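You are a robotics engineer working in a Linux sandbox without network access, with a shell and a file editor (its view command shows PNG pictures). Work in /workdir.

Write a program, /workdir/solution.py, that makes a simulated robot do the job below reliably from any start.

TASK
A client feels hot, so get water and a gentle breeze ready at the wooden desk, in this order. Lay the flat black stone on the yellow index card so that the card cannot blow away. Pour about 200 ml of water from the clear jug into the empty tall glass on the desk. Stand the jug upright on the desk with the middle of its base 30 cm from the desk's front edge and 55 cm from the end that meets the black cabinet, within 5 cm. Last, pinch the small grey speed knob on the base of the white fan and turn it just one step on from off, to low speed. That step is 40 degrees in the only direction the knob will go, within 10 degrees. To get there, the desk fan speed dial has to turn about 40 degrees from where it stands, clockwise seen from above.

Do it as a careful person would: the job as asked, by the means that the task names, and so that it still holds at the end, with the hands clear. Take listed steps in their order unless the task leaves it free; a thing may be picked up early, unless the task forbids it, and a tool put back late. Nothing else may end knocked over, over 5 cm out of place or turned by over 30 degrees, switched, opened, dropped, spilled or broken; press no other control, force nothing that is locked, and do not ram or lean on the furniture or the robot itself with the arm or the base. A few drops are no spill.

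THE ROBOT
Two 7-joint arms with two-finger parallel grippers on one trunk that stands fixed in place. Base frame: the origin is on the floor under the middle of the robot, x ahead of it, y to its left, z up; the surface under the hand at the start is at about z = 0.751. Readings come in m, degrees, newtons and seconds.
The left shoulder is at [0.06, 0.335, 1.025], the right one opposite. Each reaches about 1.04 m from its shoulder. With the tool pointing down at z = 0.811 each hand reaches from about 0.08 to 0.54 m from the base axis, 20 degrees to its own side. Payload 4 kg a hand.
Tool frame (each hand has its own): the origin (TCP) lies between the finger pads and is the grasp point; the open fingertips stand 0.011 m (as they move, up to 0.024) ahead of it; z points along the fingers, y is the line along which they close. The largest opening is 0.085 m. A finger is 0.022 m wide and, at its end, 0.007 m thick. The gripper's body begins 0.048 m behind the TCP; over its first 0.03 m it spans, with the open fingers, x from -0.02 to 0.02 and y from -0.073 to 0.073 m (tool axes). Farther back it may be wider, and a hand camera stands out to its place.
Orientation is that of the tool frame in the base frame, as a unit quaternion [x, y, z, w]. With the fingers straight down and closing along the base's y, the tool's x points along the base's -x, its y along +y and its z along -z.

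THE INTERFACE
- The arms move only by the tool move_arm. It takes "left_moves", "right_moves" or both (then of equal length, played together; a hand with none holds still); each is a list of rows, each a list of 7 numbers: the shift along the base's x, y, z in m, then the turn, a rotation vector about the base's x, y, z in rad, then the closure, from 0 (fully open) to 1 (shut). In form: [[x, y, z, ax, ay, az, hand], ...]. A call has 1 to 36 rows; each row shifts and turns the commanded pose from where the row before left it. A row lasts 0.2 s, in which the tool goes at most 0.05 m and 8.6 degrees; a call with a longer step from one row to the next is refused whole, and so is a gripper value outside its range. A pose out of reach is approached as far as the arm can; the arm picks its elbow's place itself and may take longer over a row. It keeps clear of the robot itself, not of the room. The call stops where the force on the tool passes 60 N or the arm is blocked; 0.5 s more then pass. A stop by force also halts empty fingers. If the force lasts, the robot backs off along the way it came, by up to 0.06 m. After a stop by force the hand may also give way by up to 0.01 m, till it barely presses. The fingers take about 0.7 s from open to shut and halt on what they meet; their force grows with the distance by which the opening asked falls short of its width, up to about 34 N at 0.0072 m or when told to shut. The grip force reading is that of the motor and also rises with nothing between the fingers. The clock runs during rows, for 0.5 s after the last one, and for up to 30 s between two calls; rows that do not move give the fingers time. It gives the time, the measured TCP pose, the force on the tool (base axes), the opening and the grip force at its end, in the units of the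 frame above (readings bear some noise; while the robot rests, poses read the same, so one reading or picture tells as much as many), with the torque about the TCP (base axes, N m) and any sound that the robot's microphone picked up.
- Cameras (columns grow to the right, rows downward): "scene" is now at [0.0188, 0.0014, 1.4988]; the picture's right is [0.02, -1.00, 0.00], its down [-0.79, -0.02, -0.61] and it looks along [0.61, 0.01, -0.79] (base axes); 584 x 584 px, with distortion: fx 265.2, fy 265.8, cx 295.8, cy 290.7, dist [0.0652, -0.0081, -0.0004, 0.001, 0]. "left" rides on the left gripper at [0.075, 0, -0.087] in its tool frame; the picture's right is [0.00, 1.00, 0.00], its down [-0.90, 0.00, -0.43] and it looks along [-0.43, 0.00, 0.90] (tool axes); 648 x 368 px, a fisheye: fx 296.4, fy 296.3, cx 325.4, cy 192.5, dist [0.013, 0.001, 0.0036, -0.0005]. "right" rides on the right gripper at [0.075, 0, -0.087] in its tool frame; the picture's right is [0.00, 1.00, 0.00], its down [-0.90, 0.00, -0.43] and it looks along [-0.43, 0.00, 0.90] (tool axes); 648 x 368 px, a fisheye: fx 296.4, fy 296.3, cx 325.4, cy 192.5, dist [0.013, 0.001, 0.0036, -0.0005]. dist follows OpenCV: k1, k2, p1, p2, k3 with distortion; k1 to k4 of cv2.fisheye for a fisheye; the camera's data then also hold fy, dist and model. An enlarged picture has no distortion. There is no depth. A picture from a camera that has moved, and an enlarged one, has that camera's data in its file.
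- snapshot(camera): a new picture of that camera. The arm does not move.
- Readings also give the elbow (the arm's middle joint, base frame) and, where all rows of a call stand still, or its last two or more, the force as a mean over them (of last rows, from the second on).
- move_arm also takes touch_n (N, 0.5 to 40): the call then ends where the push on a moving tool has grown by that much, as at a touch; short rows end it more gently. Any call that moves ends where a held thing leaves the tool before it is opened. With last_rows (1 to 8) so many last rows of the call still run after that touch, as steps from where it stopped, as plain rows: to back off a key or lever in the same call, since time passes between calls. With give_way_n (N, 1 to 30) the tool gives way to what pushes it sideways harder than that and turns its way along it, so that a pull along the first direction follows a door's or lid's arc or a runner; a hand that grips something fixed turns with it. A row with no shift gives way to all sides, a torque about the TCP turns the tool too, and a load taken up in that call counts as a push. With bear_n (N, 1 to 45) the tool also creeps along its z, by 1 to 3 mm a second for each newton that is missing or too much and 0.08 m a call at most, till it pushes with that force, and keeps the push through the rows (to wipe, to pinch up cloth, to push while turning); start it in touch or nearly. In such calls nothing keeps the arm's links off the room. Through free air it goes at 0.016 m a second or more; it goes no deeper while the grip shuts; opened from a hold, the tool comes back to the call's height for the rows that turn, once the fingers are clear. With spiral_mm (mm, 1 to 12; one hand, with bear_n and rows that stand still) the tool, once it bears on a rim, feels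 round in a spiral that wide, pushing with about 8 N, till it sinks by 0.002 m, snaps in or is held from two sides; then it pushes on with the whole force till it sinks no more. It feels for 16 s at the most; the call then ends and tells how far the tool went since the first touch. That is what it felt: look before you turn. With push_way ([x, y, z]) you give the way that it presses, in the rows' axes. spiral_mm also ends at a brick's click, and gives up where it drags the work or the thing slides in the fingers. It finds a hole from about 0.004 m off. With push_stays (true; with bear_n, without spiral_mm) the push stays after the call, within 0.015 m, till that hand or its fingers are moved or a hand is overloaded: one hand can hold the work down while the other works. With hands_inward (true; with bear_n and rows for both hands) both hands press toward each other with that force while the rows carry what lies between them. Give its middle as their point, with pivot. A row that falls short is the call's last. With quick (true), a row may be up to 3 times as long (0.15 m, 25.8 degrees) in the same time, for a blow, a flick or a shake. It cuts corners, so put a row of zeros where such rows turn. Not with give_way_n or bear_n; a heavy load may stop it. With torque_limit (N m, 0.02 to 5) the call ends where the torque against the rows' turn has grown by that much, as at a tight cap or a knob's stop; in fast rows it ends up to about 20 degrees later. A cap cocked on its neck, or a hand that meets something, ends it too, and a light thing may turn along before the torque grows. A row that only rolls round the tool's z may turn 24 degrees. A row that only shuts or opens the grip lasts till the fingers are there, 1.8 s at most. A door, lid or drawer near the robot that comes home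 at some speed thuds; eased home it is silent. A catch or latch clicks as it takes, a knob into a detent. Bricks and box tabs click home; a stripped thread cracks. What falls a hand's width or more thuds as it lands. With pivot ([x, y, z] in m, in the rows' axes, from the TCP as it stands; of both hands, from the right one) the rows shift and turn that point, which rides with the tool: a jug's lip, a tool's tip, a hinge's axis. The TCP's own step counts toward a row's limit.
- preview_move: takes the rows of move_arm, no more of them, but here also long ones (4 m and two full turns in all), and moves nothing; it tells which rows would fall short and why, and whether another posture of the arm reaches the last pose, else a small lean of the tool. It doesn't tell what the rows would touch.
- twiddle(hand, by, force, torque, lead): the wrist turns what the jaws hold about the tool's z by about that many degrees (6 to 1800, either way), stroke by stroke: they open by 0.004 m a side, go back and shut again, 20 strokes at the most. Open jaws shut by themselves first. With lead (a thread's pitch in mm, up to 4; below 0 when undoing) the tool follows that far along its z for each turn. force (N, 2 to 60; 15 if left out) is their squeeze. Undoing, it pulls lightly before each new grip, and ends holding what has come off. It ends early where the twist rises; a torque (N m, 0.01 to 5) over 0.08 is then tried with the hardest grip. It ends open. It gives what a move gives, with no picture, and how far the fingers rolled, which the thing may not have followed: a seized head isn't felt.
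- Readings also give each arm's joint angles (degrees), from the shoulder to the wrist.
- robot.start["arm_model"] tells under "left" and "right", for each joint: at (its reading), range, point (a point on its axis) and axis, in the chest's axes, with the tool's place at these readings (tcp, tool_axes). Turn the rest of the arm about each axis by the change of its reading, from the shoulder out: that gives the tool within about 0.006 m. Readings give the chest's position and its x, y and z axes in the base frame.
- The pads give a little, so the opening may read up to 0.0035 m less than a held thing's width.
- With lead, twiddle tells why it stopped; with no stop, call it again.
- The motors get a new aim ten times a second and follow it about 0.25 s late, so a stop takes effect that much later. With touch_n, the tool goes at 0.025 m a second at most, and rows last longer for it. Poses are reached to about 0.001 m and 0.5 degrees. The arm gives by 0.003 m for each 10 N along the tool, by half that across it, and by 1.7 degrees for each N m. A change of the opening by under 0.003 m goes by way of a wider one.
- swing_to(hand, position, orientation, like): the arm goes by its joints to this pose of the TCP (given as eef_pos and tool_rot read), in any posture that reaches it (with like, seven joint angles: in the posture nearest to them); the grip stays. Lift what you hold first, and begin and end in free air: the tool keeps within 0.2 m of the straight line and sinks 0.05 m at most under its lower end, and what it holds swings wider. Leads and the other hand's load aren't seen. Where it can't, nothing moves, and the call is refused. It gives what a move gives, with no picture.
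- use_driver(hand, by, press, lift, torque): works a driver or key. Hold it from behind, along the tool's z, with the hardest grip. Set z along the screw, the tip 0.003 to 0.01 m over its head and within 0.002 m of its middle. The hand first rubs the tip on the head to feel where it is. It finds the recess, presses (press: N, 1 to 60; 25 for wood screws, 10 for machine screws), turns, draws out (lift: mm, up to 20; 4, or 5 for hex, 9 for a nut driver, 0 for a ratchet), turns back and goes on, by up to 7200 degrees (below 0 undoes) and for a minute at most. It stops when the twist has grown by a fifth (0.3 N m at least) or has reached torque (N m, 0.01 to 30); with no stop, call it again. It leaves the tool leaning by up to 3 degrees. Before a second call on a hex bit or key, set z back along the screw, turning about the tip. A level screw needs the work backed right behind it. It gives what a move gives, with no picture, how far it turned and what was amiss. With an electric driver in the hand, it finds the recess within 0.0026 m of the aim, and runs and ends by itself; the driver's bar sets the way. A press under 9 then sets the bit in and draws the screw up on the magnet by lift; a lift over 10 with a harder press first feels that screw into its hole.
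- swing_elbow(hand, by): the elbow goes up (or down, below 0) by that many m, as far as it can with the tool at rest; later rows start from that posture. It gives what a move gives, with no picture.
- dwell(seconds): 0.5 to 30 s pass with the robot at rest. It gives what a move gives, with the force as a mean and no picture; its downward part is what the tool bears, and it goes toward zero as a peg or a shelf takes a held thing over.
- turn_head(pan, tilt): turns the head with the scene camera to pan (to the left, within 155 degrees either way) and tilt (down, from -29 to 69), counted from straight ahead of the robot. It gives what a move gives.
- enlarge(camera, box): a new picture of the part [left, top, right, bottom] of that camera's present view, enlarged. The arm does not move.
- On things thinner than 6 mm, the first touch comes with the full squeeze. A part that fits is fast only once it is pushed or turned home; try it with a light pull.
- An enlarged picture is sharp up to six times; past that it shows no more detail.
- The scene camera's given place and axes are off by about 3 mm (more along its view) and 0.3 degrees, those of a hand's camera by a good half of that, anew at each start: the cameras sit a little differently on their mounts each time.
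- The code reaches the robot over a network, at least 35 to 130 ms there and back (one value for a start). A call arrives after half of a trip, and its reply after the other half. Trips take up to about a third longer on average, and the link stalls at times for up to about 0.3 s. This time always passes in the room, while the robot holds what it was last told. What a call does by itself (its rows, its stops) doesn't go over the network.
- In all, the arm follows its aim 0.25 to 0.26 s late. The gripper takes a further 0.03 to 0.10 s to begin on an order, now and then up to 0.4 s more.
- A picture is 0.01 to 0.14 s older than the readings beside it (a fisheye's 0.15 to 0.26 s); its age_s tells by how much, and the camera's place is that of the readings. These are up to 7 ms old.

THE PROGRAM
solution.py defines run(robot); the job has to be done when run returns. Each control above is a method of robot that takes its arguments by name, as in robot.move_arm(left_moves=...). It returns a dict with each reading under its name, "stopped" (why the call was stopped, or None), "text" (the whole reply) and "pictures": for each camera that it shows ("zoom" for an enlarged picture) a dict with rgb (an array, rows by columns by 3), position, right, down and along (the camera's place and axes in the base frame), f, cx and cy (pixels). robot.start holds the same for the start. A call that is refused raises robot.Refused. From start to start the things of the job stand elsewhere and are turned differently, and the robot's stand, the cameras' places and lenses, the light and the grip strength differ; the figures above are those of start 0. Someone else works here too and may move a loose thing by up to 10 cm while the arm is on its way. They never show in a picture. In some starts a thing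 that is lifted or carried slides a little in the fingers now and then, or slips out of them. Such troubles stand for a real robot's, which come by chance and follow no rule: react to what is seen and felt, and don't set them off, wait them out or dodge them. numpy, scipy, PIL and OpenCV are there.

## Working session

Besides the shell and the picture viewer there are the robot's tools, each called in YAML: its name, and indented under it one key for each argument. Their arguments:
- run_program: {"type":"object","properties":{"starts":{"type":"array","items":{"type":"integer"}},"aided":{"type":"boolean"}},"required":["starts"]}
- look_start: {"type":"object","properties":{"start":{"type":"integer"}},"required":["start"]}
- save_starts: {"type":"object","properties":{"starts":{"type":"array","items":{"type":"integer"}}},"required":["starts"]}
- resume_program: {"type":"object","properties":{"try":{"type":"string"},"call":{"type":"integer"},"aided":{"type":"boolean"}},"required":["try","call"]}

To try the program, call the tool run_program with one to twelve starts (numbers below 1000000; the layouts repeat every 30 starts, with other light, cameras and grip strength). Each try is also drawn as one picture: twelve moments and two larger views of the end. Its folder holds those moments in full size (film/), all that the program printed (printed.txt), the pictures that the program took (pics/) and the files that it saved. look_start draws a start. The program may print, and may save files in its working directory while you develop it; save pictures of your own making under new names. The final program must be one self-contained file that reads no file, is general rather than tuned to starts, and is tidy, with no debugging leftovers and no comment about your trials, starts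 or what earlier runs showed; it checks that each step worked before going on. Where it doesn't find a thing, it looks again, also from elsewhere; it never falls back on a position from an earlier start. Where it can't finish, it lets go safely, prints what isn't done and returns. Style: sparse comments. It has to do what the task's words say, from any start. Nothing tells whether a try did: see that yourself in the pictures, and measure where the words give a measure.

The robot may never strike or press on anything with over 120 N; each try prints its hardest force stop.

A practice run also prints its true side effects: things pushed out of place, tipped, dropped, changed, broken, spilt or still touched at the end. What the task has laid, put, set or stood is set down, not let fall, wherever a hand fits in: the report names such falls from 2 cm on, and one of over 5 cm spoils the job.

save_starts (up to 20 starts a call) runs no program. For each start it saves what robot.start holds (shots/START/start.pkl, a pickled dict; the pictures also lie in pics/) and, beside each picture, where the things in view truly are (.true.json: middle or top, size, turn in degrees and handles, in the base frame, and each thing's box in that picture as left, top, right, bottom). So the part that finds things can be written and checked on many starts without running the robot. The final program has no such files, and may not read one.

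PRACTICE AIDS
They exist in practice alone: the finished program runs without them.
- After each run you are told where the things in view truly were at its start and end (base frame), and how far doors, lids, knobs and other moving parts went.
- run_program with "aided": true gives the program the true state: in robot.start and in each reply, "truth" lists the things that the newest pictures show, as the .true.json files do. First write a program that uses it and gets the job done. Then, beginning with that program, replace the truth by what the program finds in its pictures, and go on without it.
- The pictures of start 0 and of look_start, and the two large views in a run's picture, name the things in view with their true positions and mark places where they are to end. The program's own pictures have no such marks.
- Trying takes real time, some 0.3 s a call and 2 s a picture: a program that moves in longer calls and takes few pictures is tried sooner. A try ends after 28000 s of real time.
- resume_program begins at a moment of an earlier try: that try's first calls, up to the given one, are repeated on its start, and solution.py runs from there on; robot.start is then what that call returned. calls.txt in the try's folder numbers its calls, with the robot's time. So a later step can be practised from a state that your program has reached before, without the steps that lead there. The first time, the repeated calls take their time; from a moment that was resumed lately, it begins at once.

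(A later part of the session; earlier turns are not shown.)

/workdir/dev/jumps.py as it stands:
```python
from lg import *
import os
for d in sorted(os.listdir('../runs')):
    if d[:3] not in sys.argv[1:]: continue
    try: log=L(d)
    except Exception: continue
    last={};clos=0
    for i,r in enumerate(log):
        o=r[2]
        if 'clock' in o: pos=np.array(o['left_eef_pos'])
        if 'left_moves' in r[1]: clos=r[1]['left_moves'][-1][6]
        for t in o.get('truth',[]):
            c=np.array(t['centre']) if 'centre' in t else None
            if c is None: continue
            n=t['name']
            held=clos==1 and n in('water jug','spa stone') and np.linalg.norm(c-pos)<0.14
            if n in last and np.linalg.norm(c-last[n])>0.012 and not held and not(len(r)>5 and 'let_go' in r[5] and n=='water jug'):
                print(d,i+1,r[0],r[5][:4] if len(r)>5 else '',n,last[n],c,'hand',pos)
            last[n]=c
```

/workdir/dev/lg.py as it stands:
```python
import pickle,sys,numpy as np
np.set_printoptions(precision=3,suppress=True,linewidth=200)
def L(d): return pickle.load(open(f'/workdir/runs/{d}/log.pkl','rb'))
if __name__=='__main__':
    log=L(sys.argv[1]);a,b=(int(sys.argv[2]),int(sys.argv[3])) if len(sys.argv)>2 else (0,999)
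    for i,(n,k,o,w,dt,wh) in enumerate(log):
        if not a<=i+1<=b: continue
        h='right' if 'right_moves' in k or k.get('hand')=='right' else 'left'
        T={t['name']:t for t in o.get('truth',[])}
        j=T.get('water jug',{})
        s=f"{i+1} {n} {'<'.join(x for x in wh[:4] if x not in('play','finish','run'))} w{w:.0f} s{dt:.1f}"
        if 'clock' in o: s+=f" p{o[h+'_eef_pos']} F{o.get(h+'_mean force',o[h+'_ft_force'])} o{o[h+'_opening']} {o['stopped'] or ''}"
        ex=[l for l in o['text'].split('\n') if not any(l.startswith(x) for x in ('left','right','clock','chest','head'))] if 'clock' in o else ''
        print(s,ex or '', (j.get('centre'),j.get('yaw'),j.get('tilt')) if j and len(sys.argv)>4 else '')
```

run_program:
  starts: [91,98,108,106,92,103,104,105,99,100,93,109]
  aided: true

```text
start 91: the program ran to its end; ended at 461 s after 196 calls; force stops 0; side effects: none; picture: runs/013_start91/film.png
truly, at the start (base frame, m): spa stone middle [0.393, 0.172, 0.761], turned 93.0 degrees; index card middle [0.585, 0.235, 0.752], turned 66.0 degrees; water jug middle [0.928, 0.091, 0.856], turned 172.0 degrees; tall glass middle [0.432, -0.087, 0.83], turned -45.0 degrees; desk top [0.77, 0.347, 0.751], turned -90.0 degrees; desk fan speed dial middle [0.815, -0.21, 0.798], turned to 0.0 degrees (shut 0.0, open 120.0); tissue middle [0.61, -0.285, 0.805]; glass coaster middle [0.59, -0.1, 0.755], turned -90.0 degrees; open tissue box middle [0.605, -0.285, 0.786], turned -87.0 degrees; desk fan vanes middle [0.843, -0.21, 1.016], turned to 0.0 degrees (shut 0.0, open 180.0)
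truly, at the end (base frame, m): spa stone middle [0.587, 0.234, 0.763], turned 122.0 degrees; index card middle [0.585, 0.235, 0.752], turned 66.0 degrees; water jug middle [0.569, 0.119, 0.856], turned 42.0 degrees; tall glass middle [0.432, -0.087, 0.83], turned -45.0 degrees; desk top [0.77, 0.347, 0.751], turned -90.0 degrees; desk fan speed dial middle [0.815, -0.21, 0.798], turned to 42.2 degrees (shut 0.0, open 120.0)
truly, parts that move: desk fan speed dial turns from 0 (shut) to 120 (open) degrees: 0 at the start, 0 to 42.2 on the way, 42.2 at the end; desk fan vanes turns from 0 (shut) to 180 (open) degrees: 0 at the start, 0 to 18304.3 on the way, 18304.3 at the end; rating slider slides from 0 (shut) to 200 (open) mm: 140 at the start, 140 to 140 on the way, 140 at the end; metronome catch slides from 0 (shut) to 28 (open) mm: 28 at the start, 28 to 28 on the way, 28 at the end; metronome rod turns from -34 (shut) to 34 (open) degrees: -0 at the start, -0 to -0 on the way, -0 at the end; metronome weight slides from -30 (shut) to 28 (open) mm: -0 at the start, -0 to -0 on the way, -0 at the end; winding key turns from 0 (shut) to 360 (open) degrees: 0 at the start, 0 to 0 on the way, 0 at the end; dial turns from 0 (shut) to 355 (open) degrees: 0 at the start, 0 to 0 on the way, 0 at the end
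Poured about 194 ml.
All done.
cpu 75.998680306 clock 460.8

start 98: the program ran to its end; ended at 452 s after 192 calls; force stops 0; side effects: none; picture: runs/013_start98/film.png
truly, at the start (base frame, m): spa stone middle [0.329, 0.258, 0.761], turned -39.0 degrees; index card middle [0.553, 0.237, 0.752], turned 158.0 degrees; water jug middle [0.815, 0.053, 0.856], turned 102.0 degrees; tall glass middle [0.299, 0.009, 0.83], turned 78.0 degrees; desk top [0.72, 0.347, 0.751], turned -90.0 degrees; desk fan speed dial middle [0.765, -0.21, 0.798], turned to 0.0 degrees (shut 0.0, open 120.0); metronome weight middle [0.782, 0.32, 0.898], slid to -0.0 (shut -0.03, open 0.028)
truly, at the end (base frame, m): spa stone middle [0.554, 0.238, 0.763], turned 69.0 degrees; index card middle [0.553, 0.237, 0.752], turned 158.0 degrees; water jug middle [0.519, 0.12, 0.856], turned 41.0 degrees; tall glass middle [0.299, 0.009, 0.83], turned 78.0 degrees; desk top [0.72, 0.347, 0.751], turned -90.0 degrees; desk fan speed dial middle [0.765, -0.21, 0.798], turned to 43.3 degrees (shut 0.0, open 120.0)
truly, parts that move: desk fan speed dial turns from 0 (shut) to 120 (open) degrees: 0 at the start, 0 to 43.3 on the way, 43.3 at the end; metronome weight slides from -30 (shut) to 28 (open) mm: -0 at the start, -0 to -0 on the way, -0 at the end; rating slider slides from 0 (shut) to 200 (open) mm: 140 at the start, 140 to 140 on the way, 140 at the end; metronome catch slides from 0 (shut) to 28 (open) mm: 28 at the start, 28 to 28 on the way, 28 at the end; metronome rod turns from -34 (shut) to 34 (open) degrees: -0 at the start, -0 to -0 on the way, -0 at the end; winding key turns from 0 (shut) to 360 (open) degrees: 0 at the start, 0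 to 0 on the way, 0 at the end; desk fan vanes turns from 0 (shut) to 180 (open) degrees: 0 at the start, 0 to 18405.5 on the way, 18405.5 at the end; dial turns from 0 (shut) to 355 (open) degrees: 0 at the start, 0 to 0 on the way, 0 at the end
Poured about 203 ml.
All done.
cpu 69.465014164 clock 451.7

start 108: the program ran to its end; ended at 463 s after 185 calls; force stops 0; side effects: none; picture: runs/013_start108/film.png
truly, at the start (base frame, m): spa stone middle [0.344, -0.015, 0.761], turned 125.0 degrees; index card middle [0.656, 0.082, 0.752], turned -119.0 degrees; water jug middle [0.844, 0.048, 0.856], turned -154.0 degrees; tall glass middle [0.474, -0.244, 0.83], turned -173.0 degrees; desk top [0.77, 0.297, 0.751], turned -90.0 degrees; desk fan speed dial middle [0.815, -0.26, 0.798], turned to 0.0 degrees (shut 0.0, open 120.0); tissue middle [0.61, -0.335, 0.805]
truly, at the end (base frame, m): spa stone middle [0.669, 0.108, 0.763], turned -85.0 degrees; index card middle [0.656, 0.082, 0.752], turned -119.0 degrees; water jug middle [0.551, 0.073, 0.856], turned 41.0 degrees; tall glass middle [0.474, -0.244, 0.83], turned -173.0 degrees; desk top [0.77, 0.297, 0.751], turned -90.0 degrees; desk fan speed dial middle [0.815, -0.26, 0.798], turned to 43.1 degrees (shut 0.0, open 120.0)
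truly, parts that move: desk fan speed dial turns from 0 (shut) to 120 (open) degrees: 0 at the start, 0 to 43.1 on the way, 43.1 at the end; metronome catch slides from 0 (shut) to 28 (open) mm: 28 at the start, 28 to 28 on the way, 28 at the end; metronome rod turns from -34 (shut) to 34 (open) degrees: -0 at the start, -0 to -0 on the way, -0 at the end; winding key turns from 0 (shut) to 360 (open) degrees: 0 at the start, 0 to 0 on the way, 0 at the end; rating slider slides from 0 (shut) to 200 (open) mm: 140 at the start, 140 to 140 on the way, 140 at the end; dial turns from 0 (shut) to 355 (open) degrees: 0 at the start, 0 to 0 on the way, 0 at the end; desk fan vanes turns from 0 (shut) to 180 (open) degrees: 0 at the start, 0 to 19821.9 on the way, 19821.9 at the end; metronome weight slides from -30 (shut) to 28 (open) mm: -0 at the start, -0 to -0 on the way, -0 at the end
Poured about 197 ml.
All done.
cpu 73.137381759 clock 462.4

start 106: the program ran to its end; ended at 480 s after 190 calls; force stops 0; side effects: none; picture: runs/013_start106/film.png
truly, at the start (base frame, m): spa stone middle [0.238, 0.107, 0.761], turned -5.0 degrees; index card middle [0.664, 0.188, 0.752], turned 105.0 degrees; water jug middle [0.839, 0.033, 0.856], turned -172.0 degrees; tall glass middle [0.283, -0.215, 0.83], turned -94.0 degrees; desk top [0.72, 0.297, 0.751], turned -90.0 degrees; desk fan speed dial middle [0.765, -0.26, 0.798], turned to 0.0 degrees (shut 0.0, open 120.0)
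truly, at the end (base frame, m): spa stone middle [0.666, 0.188, 0.763], turned 100.0 degrees; index card middle [0.664, 0.188, 0.752], turned 105.0 degrees; water jug middle [0.512, 0.058, 0.856], turned 37.0 degrees; tall glass middle [0.283, -0.215, 0.83], turned -94.0 degrees; desk top [0.72, 0.297, 0.751], turned -90.0 degrees; desk fan speed dial middle [0.765, -0.26, 0.798], turned to 42.9 degrees (shut 0.0, open 120.0)
truly, parts that move: desk fan speed dial turns from 0 (shut) to 120 (open) degrees: 0 at the start, 0 to 42.9 on the way, 42.9 at the end; metronome catch slides from 0 (shut) to 28 (open) mm: 28 at the start, 28 to 28 on the way, 28 at the end; metronome rod turns from -34 (shut) to 34 (open) degrees: -0 at the start, -0 to -0 on the way, -0 at the end; metronome weight slides from -30 (shut) to 28 (open) mm: -0 at the start, -0 to -0 on the way, -0 at the end; winding key turns from 0 (shut) to 360 (open) degrees: 0 at the start, 0 to 0 on the way, 0 at the end; rating slider slides from 0 (shut) to 200 (open) mm: 140 at the start, 140 to 140 on the way, 140 at the end; dial turns from 0 (shut) to 355 (open) degrees: 0 at the start, 0 to 0 on the way, 0 at the end; desk fan vanes turns from 0 (shut) to 180 (open) degrees: 0 at the start, 0 to 20858.8 on the way, 20858.8 at the end
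Trouble: the stone has been moved.
Poured about 200 ml.
All done.
cpu 81.917924758 clock 479.4

start 92: the program ran to its end; ended at 415 s after 173 calls; force stops 0; side effects: none; picture: runs/013_start92/film.png
truly, at the start (base frame, m): spa stone middle [0.38, 0.057, 0.761], turned 9.0 degrees; index card middle [0.726, 0.174, 0.752], turned -83.0 degrees; water jug middle [0.764, -0.048, 0.856], turned -179.0 degrees; tall glass middle [0.293, -0.137, 0.83], turned -34.0 degrees; desk top [0.77, 0.247, 0.751], turned -90.0 degrees; desk fan speed dial middle [0.815, -0.31, 0.798], turned to 0.0 degrees (shut 0.0, open 120.0); rating slider middle [0.556, 0.43, 0.782], slid to 0.14 (shut 0.0, open 0.2)
truly, at the end (base frame, m): spa stone middle [0.726, 0.171, 0.763], turned 46.0 degrees; index card middle [0.726, 0.174, 0.752], turned -83.0 degrees; water jug middle [0.57, 0.01, 0.856], turned 38.0 degrees; tall glass middle [0.293, -0.137, 0.83], turned -34.0 degrees; desk top [0.77, 0.247, 0.751], turned -90.0 degrees; desk fan speed dial middle [0.815, -0.31, 0.798], turned to 42.5 degrees (shut 0.0, open 120.0)
truly, parts that move: desk fan speed dial turns from 0 (shut) to 120 (open) degrees: 0 at the start, 0 to 42.5 on the way, 42.5 at the end; rating slider slides from 0 (shut) to 200 (open) mm: 140 at the start, 140 to 140 on the way, 140 at the end; metronome catch slides from 0 (shut) to 28 (open) mm: 28 at the start, 28 to 28 on the way, 28 at the end; metronome rod turns from -34 (shut) to 34 (open) degrees: -0 at the start, -0 to -0 on the way, -0 at the end; metronome weight slides from -30 (shut) to 28 (open) mm: -0 at the start, -0 to -0 on the way, -0 at the end; winding key turns from 0 (shut) to 360 (open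) degrees: 0 at the start, 0 to 0 on the way, 0 at the end; dial turns from 0 (shut) to 355 (open) degrees: 0 at the start, 0 to 0 on the way, 0 at the end; desk fan vanes turns from 0 (shut) to 180 (open) degrees: 0 at the start, 0 to 18304.3 on the way, 18304.3 at the end
Poured about 196 ml.
All done.
cpu 68.592656461 clock 414.6

start 103: the program ran to its end; ended at 518 s after 227 calls; force stops 0; side effects: none; picture: runs/013_start103/film.png
truly, at the start (base frame, m): spa stone middle [0.452, 0.289, 0.761], turned -117.0 degrees; index card middle [0.524, 0.091, 0.752], turned 7.0 degrees; water jug middle [0.708, 0.089, 0.856], turned -132.0 degrees; tall glass middle [0.271, 0.044, 0.83], turned -132.0 degrees; desk top [0.72, 0.297, 0.751], turned -90.0 degrees; desk fan speed dial middle [0.765, -0.26, 0.798], turned to 0.0 degrees (shut 0.0, open 120.0); metronome weight middle [0.782, 0.27, 0.898], slid to -0.0 (shut -0.03, open 0.028)
truly, at the end (base frame, m): spa stone middle [0.555, 0.131, 0.764], turned 156.0 degrees; index card middle [0.525, 0.125, 0.752], turned 8.0 degrees; water jug middle [0.524, 0.049, 0.857], turned 13.0 degrees; tall glass middle [0.271, 0.044, 0.83], turned -132.0 degrees; desk top [0.72, 0.297, 0.751], turned -90.0 degrees; desk fan speed dial middle [0.765, -0.26, 0.798], turned to 42.1 degrees (shut 0.0, open 120.0)
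truly, parts that move: desk fan speed dial turns from 0 (shut) to 120 (open) degrees: 0 at the start, 0 to 42.1 on the way, 42.1 at the end; metronome weight slides from -30 (shut) to 28 (open) mm: -0 at the start, -0 to -0 on the way, -0 at the end; metronome catch slides from 0 (shut) to 28 (open) mm: 28 at the start, 28 to 28 on the way, 28 at the end; metronome rod turns from -34 (shut) to 34 (open) degrees: -0 at the start, -0 to -0 on the way, -0 at the end; winding key turns from 0 (shut) to 360 (open) degrees: 0 at the start, 0 to 0 on the way, 0 at the end; rating slider slides from 0 (shut) to 200 (open) mm: 140 at the start, 140 to 140 on the way, 140 at the end; dial turns from 0 (shut) to 355 (open) degrees: 0 at the start, 0 to 0 on the way, 0 at the end; desk fan vanes turns from 0 (shut) to 180 (open) degrees: 0 at the start, 0 to 18051.3 on the way, 18051.3 at the end
Poured about 196 ml.
Trouble: the left fingers shut to 29 mm.
All done.
cpu 74.543138656 clock 517.4

start 104: the program ran to its end; ended at 446 s after 164 calls; force stops 0; side effects: none; picture: runs/013_start104/film.png
truly, at the start (base frame, m): spa stone middle [0.354, 0.199, 0.761], turned 71.0 degrees; index card middle [0.637, 0.088, 0.752], turned -10.0 degrees; water jug middle [0.89, 0.042, 0.856], turned 105.0 degrees; tall glass middle [0.374, -0.317, 0.83], turned -132.0 degrees; desk top [0.77, 0.247, 0.751], turned -90.0 degrees; desk fan speed dial middle [0.815, -0.31, 0.798], turned to 0.0 degrees (shut 0.0, open 120.0); glass coaster middle [0.59, -0.2, 0.755], turned -90.0 degrees; tissue middle [0.609, -0.385, 0.805]
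truly, at the end (base frame, m): spa stone middle [0.648, 0.086, 0.763], turned 119.0 degrees; index card middle [0.636, 0.088, 0.752], turned -10.0 degrees; water jug middle [0.571, 0.005, 0.856], turned 39.0 degrees; tall glass middle [0.374, -0.317, 0.83], turned -132.0 degrees; desk top [0.77, 0.247, 0.751], turned -90.0 degrees; desk fan speed dial middle [0.815, -0.31, 0.798], turned to 42.8 degrees (shut 0.0, open 120.0)
truly, parts that move: desk fan speed dial turns from 0 (shut) to 120 (open) degrees: 0 at the start, 0 to 42.8 on the way, 42.8 at the end; rating slider slides from 0 (shut) to 200 (open) mm: 140 at the start, 140 to 140 on the way, 140 at the end; metronome catch slides from 0 (shut) to 28 (open) mm: 28 at the start, 28 to 28 on the way, 28 at the end; metronome rod turns from -34 (shut) to 34 (open) degrees: -0 at the start, -0 to -0 on the way, -0 at the end; winding key turns from 0 (shut) to 360 (open) degrees: 0 at the start, 0 to 0 on the way, 0 at the end; dial turns from 0 (shut) to 355 (open) degrees: 0 at the start, 0 to 0 on the way, 0 at the end; desk fan vanes turns from 0 (shut) to 180 (open) degrees: 0 at the start, 0 to 21364.6 on the way, 21364.6 at the end; metronome weight slides from -30 (shut) to 28 (open) mm: -0 at the start, -0 to -0 on the way, -0 at the end
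Trouble: the left arm was stopped: stopped in row 4 (left hand): the held thing left the tool; the commanded pose is now the measured one.
Poured about 204 ml.
All done.
cpu 95.805431592 clock 445.8

start 105: the program ran to its end; ended at 454 s after 199 calls; force stops 0; side effects: none; picture: runs/013_start105/film.png
truly, at the start (base frame, m): spa stone middle [0.301, 0.266, 0.761], turned -32.0 degrees; index card middle [0.692, 0.176, 0.752], turned 44.0 degrees; water jug middle [0.714, -0.002, 0.856], turned 9.0 degrees; tall glass middle [0.418, -0.314, 0.83], turned -28.0 degrees; desk top [0.77, 0.247, 0.751], turned -90.0 degrees; desk fan speed dial middle [0.815, -0.31, 0.798], turned to 0.0 degrees (shut 0.0, open 120.0)
truly, at the end (base frame, m): spa stone middle [0.693, 0.177, 0.764], turned -172.0 degrees; index card middle [0.692, 0.176, 0.752], turned 44.0 degrees; water jug middle [0.579, 0.005, 0.856], turned 3.0 degrees; tall glass middle [0.418, -0.314, 0.83], turned -28.0 degrees; desk top [0.77, 0.247, 0.751], turned -90.0 degrees; desk fan speed dial middle [0.815, -0.31, 0.798], turned to 42.6 degrees (shut 0.0, open 120.0)
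truly, parts that move: desk fan speed dial turns from 0 (shut) to 120 (open) degrees: 0 at the start, 0 to 42.6 on the way, 42.6 at the end; rating slider slides from 0 (shut) to 200 (open) mm: 140 at the start, 140 to 140 on the way, 140 at the end; red tapping pad slides from 0 (shut) to 6 (open) mm: -0 at the start, -0 to -0 on the way, -0 at the end; zero button slides from 0 (shut) to 6 (open) mm: -0 at the start, -0 to -0 on the way, -0 at the end; metronome catch slides from 0 (shut) to 28 (open) mm: 28 at the start, 28 to 28 on the way, 28 at the end; metronome rod turns from -34 (shut) to 34 (open) degrees: -0 at the start, -0 to -0 on the way, -0 at the end; metronome weight slides from -30 (shut) to 28 (open) mm: -0 at the start, -0 to -0 on the way, -0 at the end; winding key turns from 0 (shut) to 360 (open) degrees: 0 at the start, 0 to 0 on the way, 0 at the end
Poured about 209 ml.
All done.
cpu 72.788568281 clock 453.4

start 99: the program ran to its end; ended at 443 s after 200 calls; force stops 0; side effects: none; picture: runs/013_start99/film.png
truly, at the start (base frame, m): spa stone middle [0.407, 0.276, 0.761], turned 65.0 degrees; index card middle [0.677, 0.222, 0.752], turned 146.0 degrees; water jug middle [0.758, 0.047, 0.856], turned -14.0 degrees; tall glass middle [0.315, 0.007, 0.83], turned 98.0 degrees; desk top [0.77, 0.297, 0.751], turned -90.0 degrees; desk fan speed dial middle [0.815, -0.26, 0.798], turned to 0.0 degrees (shut 0.0, open 120.0)
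truly, at the end (base frame, m): spa stone middle [0.675, 0.221, 0.763], turned 64.0 degrees; index card middle [0.677, 0.222, 0.752], turned 146.0 degrees; water jug middle [0.58, 0.063, 0.856], turned 20.0 degrees; tall glass middle [0.315, 0.007, 0.83], turned 98.0 degrees; desk top [0.77, 0.297, 0.751], turned -90.0 degrees; desk fan speed dial middle [0.815, -0.26, 0.798], turned to 42.7 degrees (shut 0.0, open 120.0)
truly, parts that move: desk fan speed dial turns from 0 (shut) to 120 (open) degrees: 0 at the start, 0 to 42.7 on the way, 42.7 at the end; rating slider slides from 0 (shut) to 200 (open) mm: 140 at the start, 140 to 140 on the way, 140 at the end; metronome catch slides from 0 (shut) to 28 (open) mm: 28 at the start, 28 to 28 on the way, 28 at the end; metronome weight slides from -30 (shut) to 28 (open) mm: -0 at the start, -0 to -0 on the way, -0 at the end; metronome rod turns from -34 (shut) to 34 (open) degrees: -0 at the start, -0 to -0 on the way, -0 at the end; winding key turns from 0 (shut) to 360 (open) degrees: 0 at the start, 0 to 0 on the way, 0 at the end; dial turns from 0 (shut) to 355 (open) degrees: 0 at the start, 0 to 0 on the way, 0 at the end; desk fan vanes turns from 0 (shut) to 180 (open) degrees: 0 at the start, 0 to 18405.5 on the way, 18405.5 at the end
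Poured about 190 ml.
All done.
cpu 68.810528538 clock 443.0

start 100: the program ran to its end; ended at 473 s after 199 calls; force stops 0; side effects: none; picture: runs/013_start100/film.png
truly, at the start (base frame, m): spa stone middle [0.295, 0.103, 0.761], turned -106.0 degrees; index card middle [0.629, 0.232, 0.752], turned 21.0 degrees; water jug middle [0.756, 0.001, 0.856], turned 0.0 degrees; tall glass middle [0.258, -0.212, 0.83], turned 161.0 degrees; desk top [0.72, 0.297, 0.751], turned -90.0 degrees; desk fan speed dial middle [0.765, -0.26, 0.798], turned to 0.0 degrees (shut 0.0, open 120.0)
truly, at the end (base frame, m): spa stone middle [0.63, 0.229, 0.763], turned -66.0 degrees; index card middle [0.629, 0.231, 0.752], turned 21.0 degrees; water jug middle [0.53, 0.054, 0.856], turned 2.0 degrees; tall glass middle [0.258, -0.212, 0.83], turned 161.0 degrees; desk top [0.72, 0.297, 0.751], turned -90.0 degrees; desk fan speed dial middle [0.765, -0.26, 0.798], turned to 42.9 degrees (shut 0.0, open 120.0)
truly, parts that move: desk fan speed dial turns from 0 (shut) to 120 (open) degrees: 0 at the start, 0 to 42.9 on the way, 42.9 at the end; rating slider slides from 0 (shut) to 200 (open) mm: 140 at the start, 140 to 140 on the way, 140 at the end; metronome catch slides from 0 (shut) to 28 (open) mm: 28 at the start, 28 to 28 on the way, 28 at the end; metronome rod turns from -34 (shut) to 34 (open) degrees: -0 at the start, -0 to -0 on the way, -0 at the end; metronome weight slides from -30 (shut) to 28 (open) mm: -0 at the start, -0 to -0 on the way, -0 at the end; winding key turns from 0 (shut) to 360 (open) degrees: 0 at the start, 0 to 0 on the way, 0 at the end; dial turns from 0 (shut) to 355 (open) degrees: 0 at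 the start, 0 to 0 on the way, 0 at the end; desk fan vanes turns from 0 (shut) to 180 (open) degrees: 0 at the start, 0 to 19164.3 on the way, 19164.3 at the end
Poured about 212 ml.
All done.
cpu 79.028965183 clock 472.5

start 93: the program ran to its end; ended at 465 s after 199 calls; force stops 0; side effects: none; picture: runs/013_start93/film.png
truly, at the start (base frame, m): spa stone middle [0.399, 0.259, 0.761], turned 55.0 degrees; index card middle [0.463, 0.053, 0.752], turned -179.0 degrees; water jug middle [0.617, 0.12, 0.856], turned -87.0 degrees; tall glass middle [0.301, -0.241, 0.83], turned -180.0 degrees; desk top [0.72, 0.297, 0.751], turned -90.0 degrees; desk fan speed dial middle [0.765, -0.26, 0.798], turned to 0.0 degrees (shut 0.0, open 120.0); tissue middle [0.56, -0.335, 0.805]; open tissue box middle [0.555, -0.335, 0.786], turned -87.0 degrees; glass coaster middle [0.54, -0.15, 0.755], turned -90.0 degrees; desk fan vanes middle [0.793, -0.26, 1.016], turned to 0.0 degrees (shut 0.0, open 180.0); metronome weight middle [0.782, 0.27, 0.898], slid to -0.0 (shut -0.03, open 0.028)
truly, at the end (base frame, m): spa stone middle [0.401, 0.052, 0.763], turned 91.0 degrees; index card middle [0.43, 0.052, 0.753], turned -178.0 degrees; water jug middle [0.542, 0.058, 0.857], turned 39.0 degrees; tall glass middle [0.301, -0.241, 0.83], turned -180.0 degrees; desk top [0.72, 0.297, 0.751], turned -90.0 degrees; desk fan speed dial middle [0.765, -0.26, 0.798], turned to 42.5 degrees (shut 0.0, open 120.0)
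truly, parts that move: desk fan speed dial turns from 0 (shut) to 120 (open) degrees: 0 at the start, 0 to 42.5 on the way, 42.5 at the end; desk fan vanes turns from 0 (shut) to 180 (open) degrees: 0 at the start, 0 to 18152.5 on the way, 18152.5 at the end; metronome weight slides from -30 (shut) to 28 (open) mm: -0 at the start, -0 to -0 on the way, -0 at the end; metronome catch slides from 0 (shut) to 28 (open) mm: 28 at the start, 28 to 28 on the way, 28 at the end; metronome rod turns from -34 (shut) to 34 (open) degrees: -0 at the start, -0 to -0 on the way, -0 at the end; rating slider slides from 0 (shut) to 200 (open) mm: 140 at the start, 140 to 140 on the way, 140 at the end; dial turns from 0 (shut) to 355 (open) degrees: 0 at the start, 0 to 0 on the way, 0 at the end; winding key turns from 0 (shut) to 360 (open) degrees: 0 at the start, 0 to 0 on the way, 0 at the end
Poured about 209 ml.
All done.
cpu 76.897967966 clock 464.9

start 109: the program ran to its end; ended at 433 s after 193 calls; force stops 0; side effects: none; picture: runs/013_start109/film.png
truly, at the start (base frame, m): spa stone middle [0.519, 0.062, 0.761], turned -24.0 degrees; index card middle [0.586, -0.075, 0.752], turned 28.0 degrees; water jug middle [0.819, -0.004, 0.856], turned -14.0 degrees; tall glass middle [0.319, -0.039, 0.83], turned 93.0 degrees; desk top [0.77, 0.247, 0.751], turned -90.0 degrees; desk fan speed dial middle [0.815, -0.31, 0.798], turned to 0.0 degrees (shut 0.0, open 120.0); tissue middle [0.609, -0.385, 0.805]; glass coaster middle [0.59, -0.2, 0.755], turned -90.0 degrees
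truly, at the end (base frame, m): spa stone middle [0.585, -0.075, 0.763], turned 30.0 degrees; index card middle [0.586, -0.075, 0.752], turned 28.0 degrees; water jug middle [0.569, 0.023, 0.856], turned 1.0 degrees; tall glass middle [0.319, -0.039, 0.83], turned 93.0 degrees; desk top [0.77, 0.247, 0.751], turned -90.0 degrees; desk fan speed dial middle [0.815, -0.31, 0.798], turned to 43.7 degrees (shut 0.0, open 120.0)
truly, parts that move: desk fan speed dial turns from 0 (shut) to 120 (open) degrees: 0 at the start, 0 to 43.7 on the way, 43.7 at the end; metronome weight slides from -30 (shut) to 28 (open) mm: -0 at the start, -0 to -0 on the way, -0 at the end; metronome catch slides from 0 (shut) to 28 (open) mm: 28 at the start, 28 to 28 on the way, 28 at the end; metronome rod turns from -34 (shut) to 34 (open) degrees: -0 at the start, -0 to -0 on the way, -0 at the end; rating slider slides from 0 (shut) to 200 (open) mm: 140 at the start, 140 to 140 on the way, 140 at the end; winding key turns from 0 (shut) to 360 (open) degrees: 0 at the start, 0 to 0 on the way, 0 at the end; desk fan vanes turns from 0 (shut) to 180 (open) degrees: 0 at the start, 0 to 20403.6 on the way, 20403.6 at the end; dial turns from 0 (shut) to 355 (open) degrees: 0 at the start, 0 to 0 on the way, 0 at the end
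Poured about 192 ml.
All done.
cpu 69.938320483 clock 432.9
```

```bash
cd /workdir/dev; python rims.py 013; python jumps.py 013; grep felt ../runs/013_*/debug.txt | head -50
```

```text
013_start100  59 x0.73 site  -80 to handle p45 z199 g25 o10 drag0.00 | sag   7 swing  -4 yaw   4 z204 foot 28 F 14| sag   8 swing  -3 yaw   4 z204 foot 39 F 15
013_start103  81 x0.68 site  128 to handle p60 z190 g25 o9 drag0.06 | sag   2 swing  -4 yaw   1 z193 foot 20 F 15| sag   6 swing  -4 yaw   3 z204 foot 30 F 15
013_start104  59 x0.87 site  -53 to spout  p45 z199 g41 o9 drag0.25 | sag   2 swing   0 yaw   1 z237 foot -0 F -0
013_start105  60 x0.68 site  -80 to handle p60 z191 g29 o8 drag0.00 | sag   2 swing  -1 yaw  -0 z190 foot 44 F 14| sag   0 swing  -1 yaw  -1 z193 foot 42 F 15
013_start106  69 x0.86 site   78 to spout  p45 z199 g36 o11 drag0.17 | sag   4 swing  -7 yaw   6 z201 foot 15 F 16| sag   6 swing  -7 yaw   6 z202 foot 37 F 15
013_start108  60 x0.85 site   79 to spout  p45 z198 g31 o12 drag0.11 | sag   4 swing  -8 yaw   6 z202 foot 11 F 15| sag   6 swing  -8 yaw   6 z201 foot 39 F 16
013_start109  59 x0.78 site  -53 to handle p60 z191 g19 o7 drag0.12 | sag   7 swing  -1 yaw  -4 z192 foot 15 F 14| sag  10 swing  -2 yaw  -5 z193 foot 41 F 15
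013_start91  59 x0.95 site   98 to spout  p45 z198 g28 o11 drag0.15 | sag   7 swing  -9 yaw   5 z201 foot 12 F 15| sag   7 swing  -9 yaw   5 z202 foot 41 F 15
013_start92  59 x0.76 site -127 to spout  p60 z190 g35 o10 drag0.14 | sag   1 swing  -6 yaw   3 z191 foot 19 F 16| sag   2 swing  -6 yaw   2 z192 foot 45 F 15
013_start93  80 x0.66 site  -83 to handle p61 z190 g34 o9 drag0.00 | sag   1 swing  -0 yaw  -1 z191 foot 45 F 14| sag   2 swing  -2 yaw   1 z191 foot 44 F 15
013_start98  60 x0.78 site  -81 to spout  p60 z191 g44 o9 drag0.13 | sag   2 swing  -3 yaw   1 z192 foot 23 F 16| sag   3 swing  -3 yaw   1 z191 foot 46 F 15
013_start99  59 x0.72 site  -56 to handle p45 z196 g24 o9 drag0.00 | sag   8 swing  -3 yaw  -1 z197 foot 29 F 15| sag  10 swing  -3 yaw  -0 z197 foot 41 F 16
013_start103 27 move_arm ['play', 'wipe', 'nudge_card', 'lay_stone'] index card [0.524 0.091 0.752] [0.526 0.118 0.752] hand [0.526 0.132 0.777]
013_start104 62 move_arm ['play', 'go', 'take', 'move_jug'] water jug [ 0.662 -0.048  0.856] [ 0.653 -0.061  0.856] hand [ 0.63  -0.103  0.988]
013_start93 27 move_arm ['play', 'wipe', 'nudge_card', 'lay_stone'] index card [0.463 0.053 0.752] [0.443 0.053 0.752] hand [0.424 0.051 0.777]
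013_start93 33 move_arm ['play', 'wipe', 'nudge_card', 'lay_stone'] index card [0.442 0.053 0.752] [0.43  0.052 0.753] hand [0.422 0.051 0.777]
../runs/013_start100/debug.txt:[64]   felt lean [ 3. -7.] foot [0.744 0.026 0.793] False
../runs/013_start100/debug.txt:[66]   felt lean [ 4. -6.] foot [0.599 0.051 0.805] True
../runs/013_start103/debug.txt:[85]   felt lean [4. 2.] foot [0.652 0.077 0.794] False
../runs/013_start103/debug.txt:[89]   felt lean [5. 1.] foot [0.589 0.296 0.8  ] True
../runs/013_start105/debug.txt:[64]   felt lean [ 1. -1.] foot [ 0.696 -0.005  0.796] True
../runs/013_start105/debug.txt:[66]   felt lean [ 1. -1.] foot [0.647 0.001 0.797] True
../runs/013_start106/debug.txt:[73]   felt lean [-8.  0.] foot [0.72  0.043 0.798] False
../runs/013_start106/debug.txt:[75]   felt lean [-9.  2.] foot [0.596 0.038 0.802] True
../runs/013_start108/debug.txt:[65]   felt lean [-9.  3.] foot [0.79  0.047 0.795] False
../runs/013_start108/debug.txt:[67]   felt lean [-9.  3.] foot [0.519 0.172 0.805] True
../runs/013_start109/debug.txt:[64]   felt lean [-3. -7.] foot [0.683 0.065 0.791] False
../runs/013_start109/debug.txt:[66]   felt lean [-4. -7.] foot [0.579 0.118 0.803] True
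../runs/013_start91/debug.txt:[64]   felt lean [-8.  7.] foot [0.841 0.109 0.795] False
../runs/013_start91/debug.txt:[66]   felt lean [-9.  8.] foot [0.646 0.039 0.807] True
../runs/013_start92/debug.txt:[63]   felt lean [-3. -5.] foot [ 0.67  -0.017  0.795] False
../runs/013_start92/debug.txt:[65]   felt lean [-4. -5.] foot [ 0.649 -0.006  0.802] True
../runs/013_start93/debug.txt:[84]   felt lean [-0. -1.] foot [0.623 0.142 0.795] True
../runs/013_start93/debug.txt:[87]   felt lean [ 1. -1.] foot [0.599 0.045 0.798] True
../runs/013_start98/debug.txt:[64]   felt lean [-3. -1.] foot [0.72  0.101 0.796] False
../runs/013_start98/debug.txt:[66]   felt lean [-3. -1.] foot [0.715 0.1   0.801] True
../runs/013_start99/debug.txt:[63]   felt lean [-1. -6.] foot [0.738 0.078 0.792] False
../runs/013_start99/debug.txt:[65]   felt lean [-2. -8.] foot [0.635 0.053 0.801] True
```

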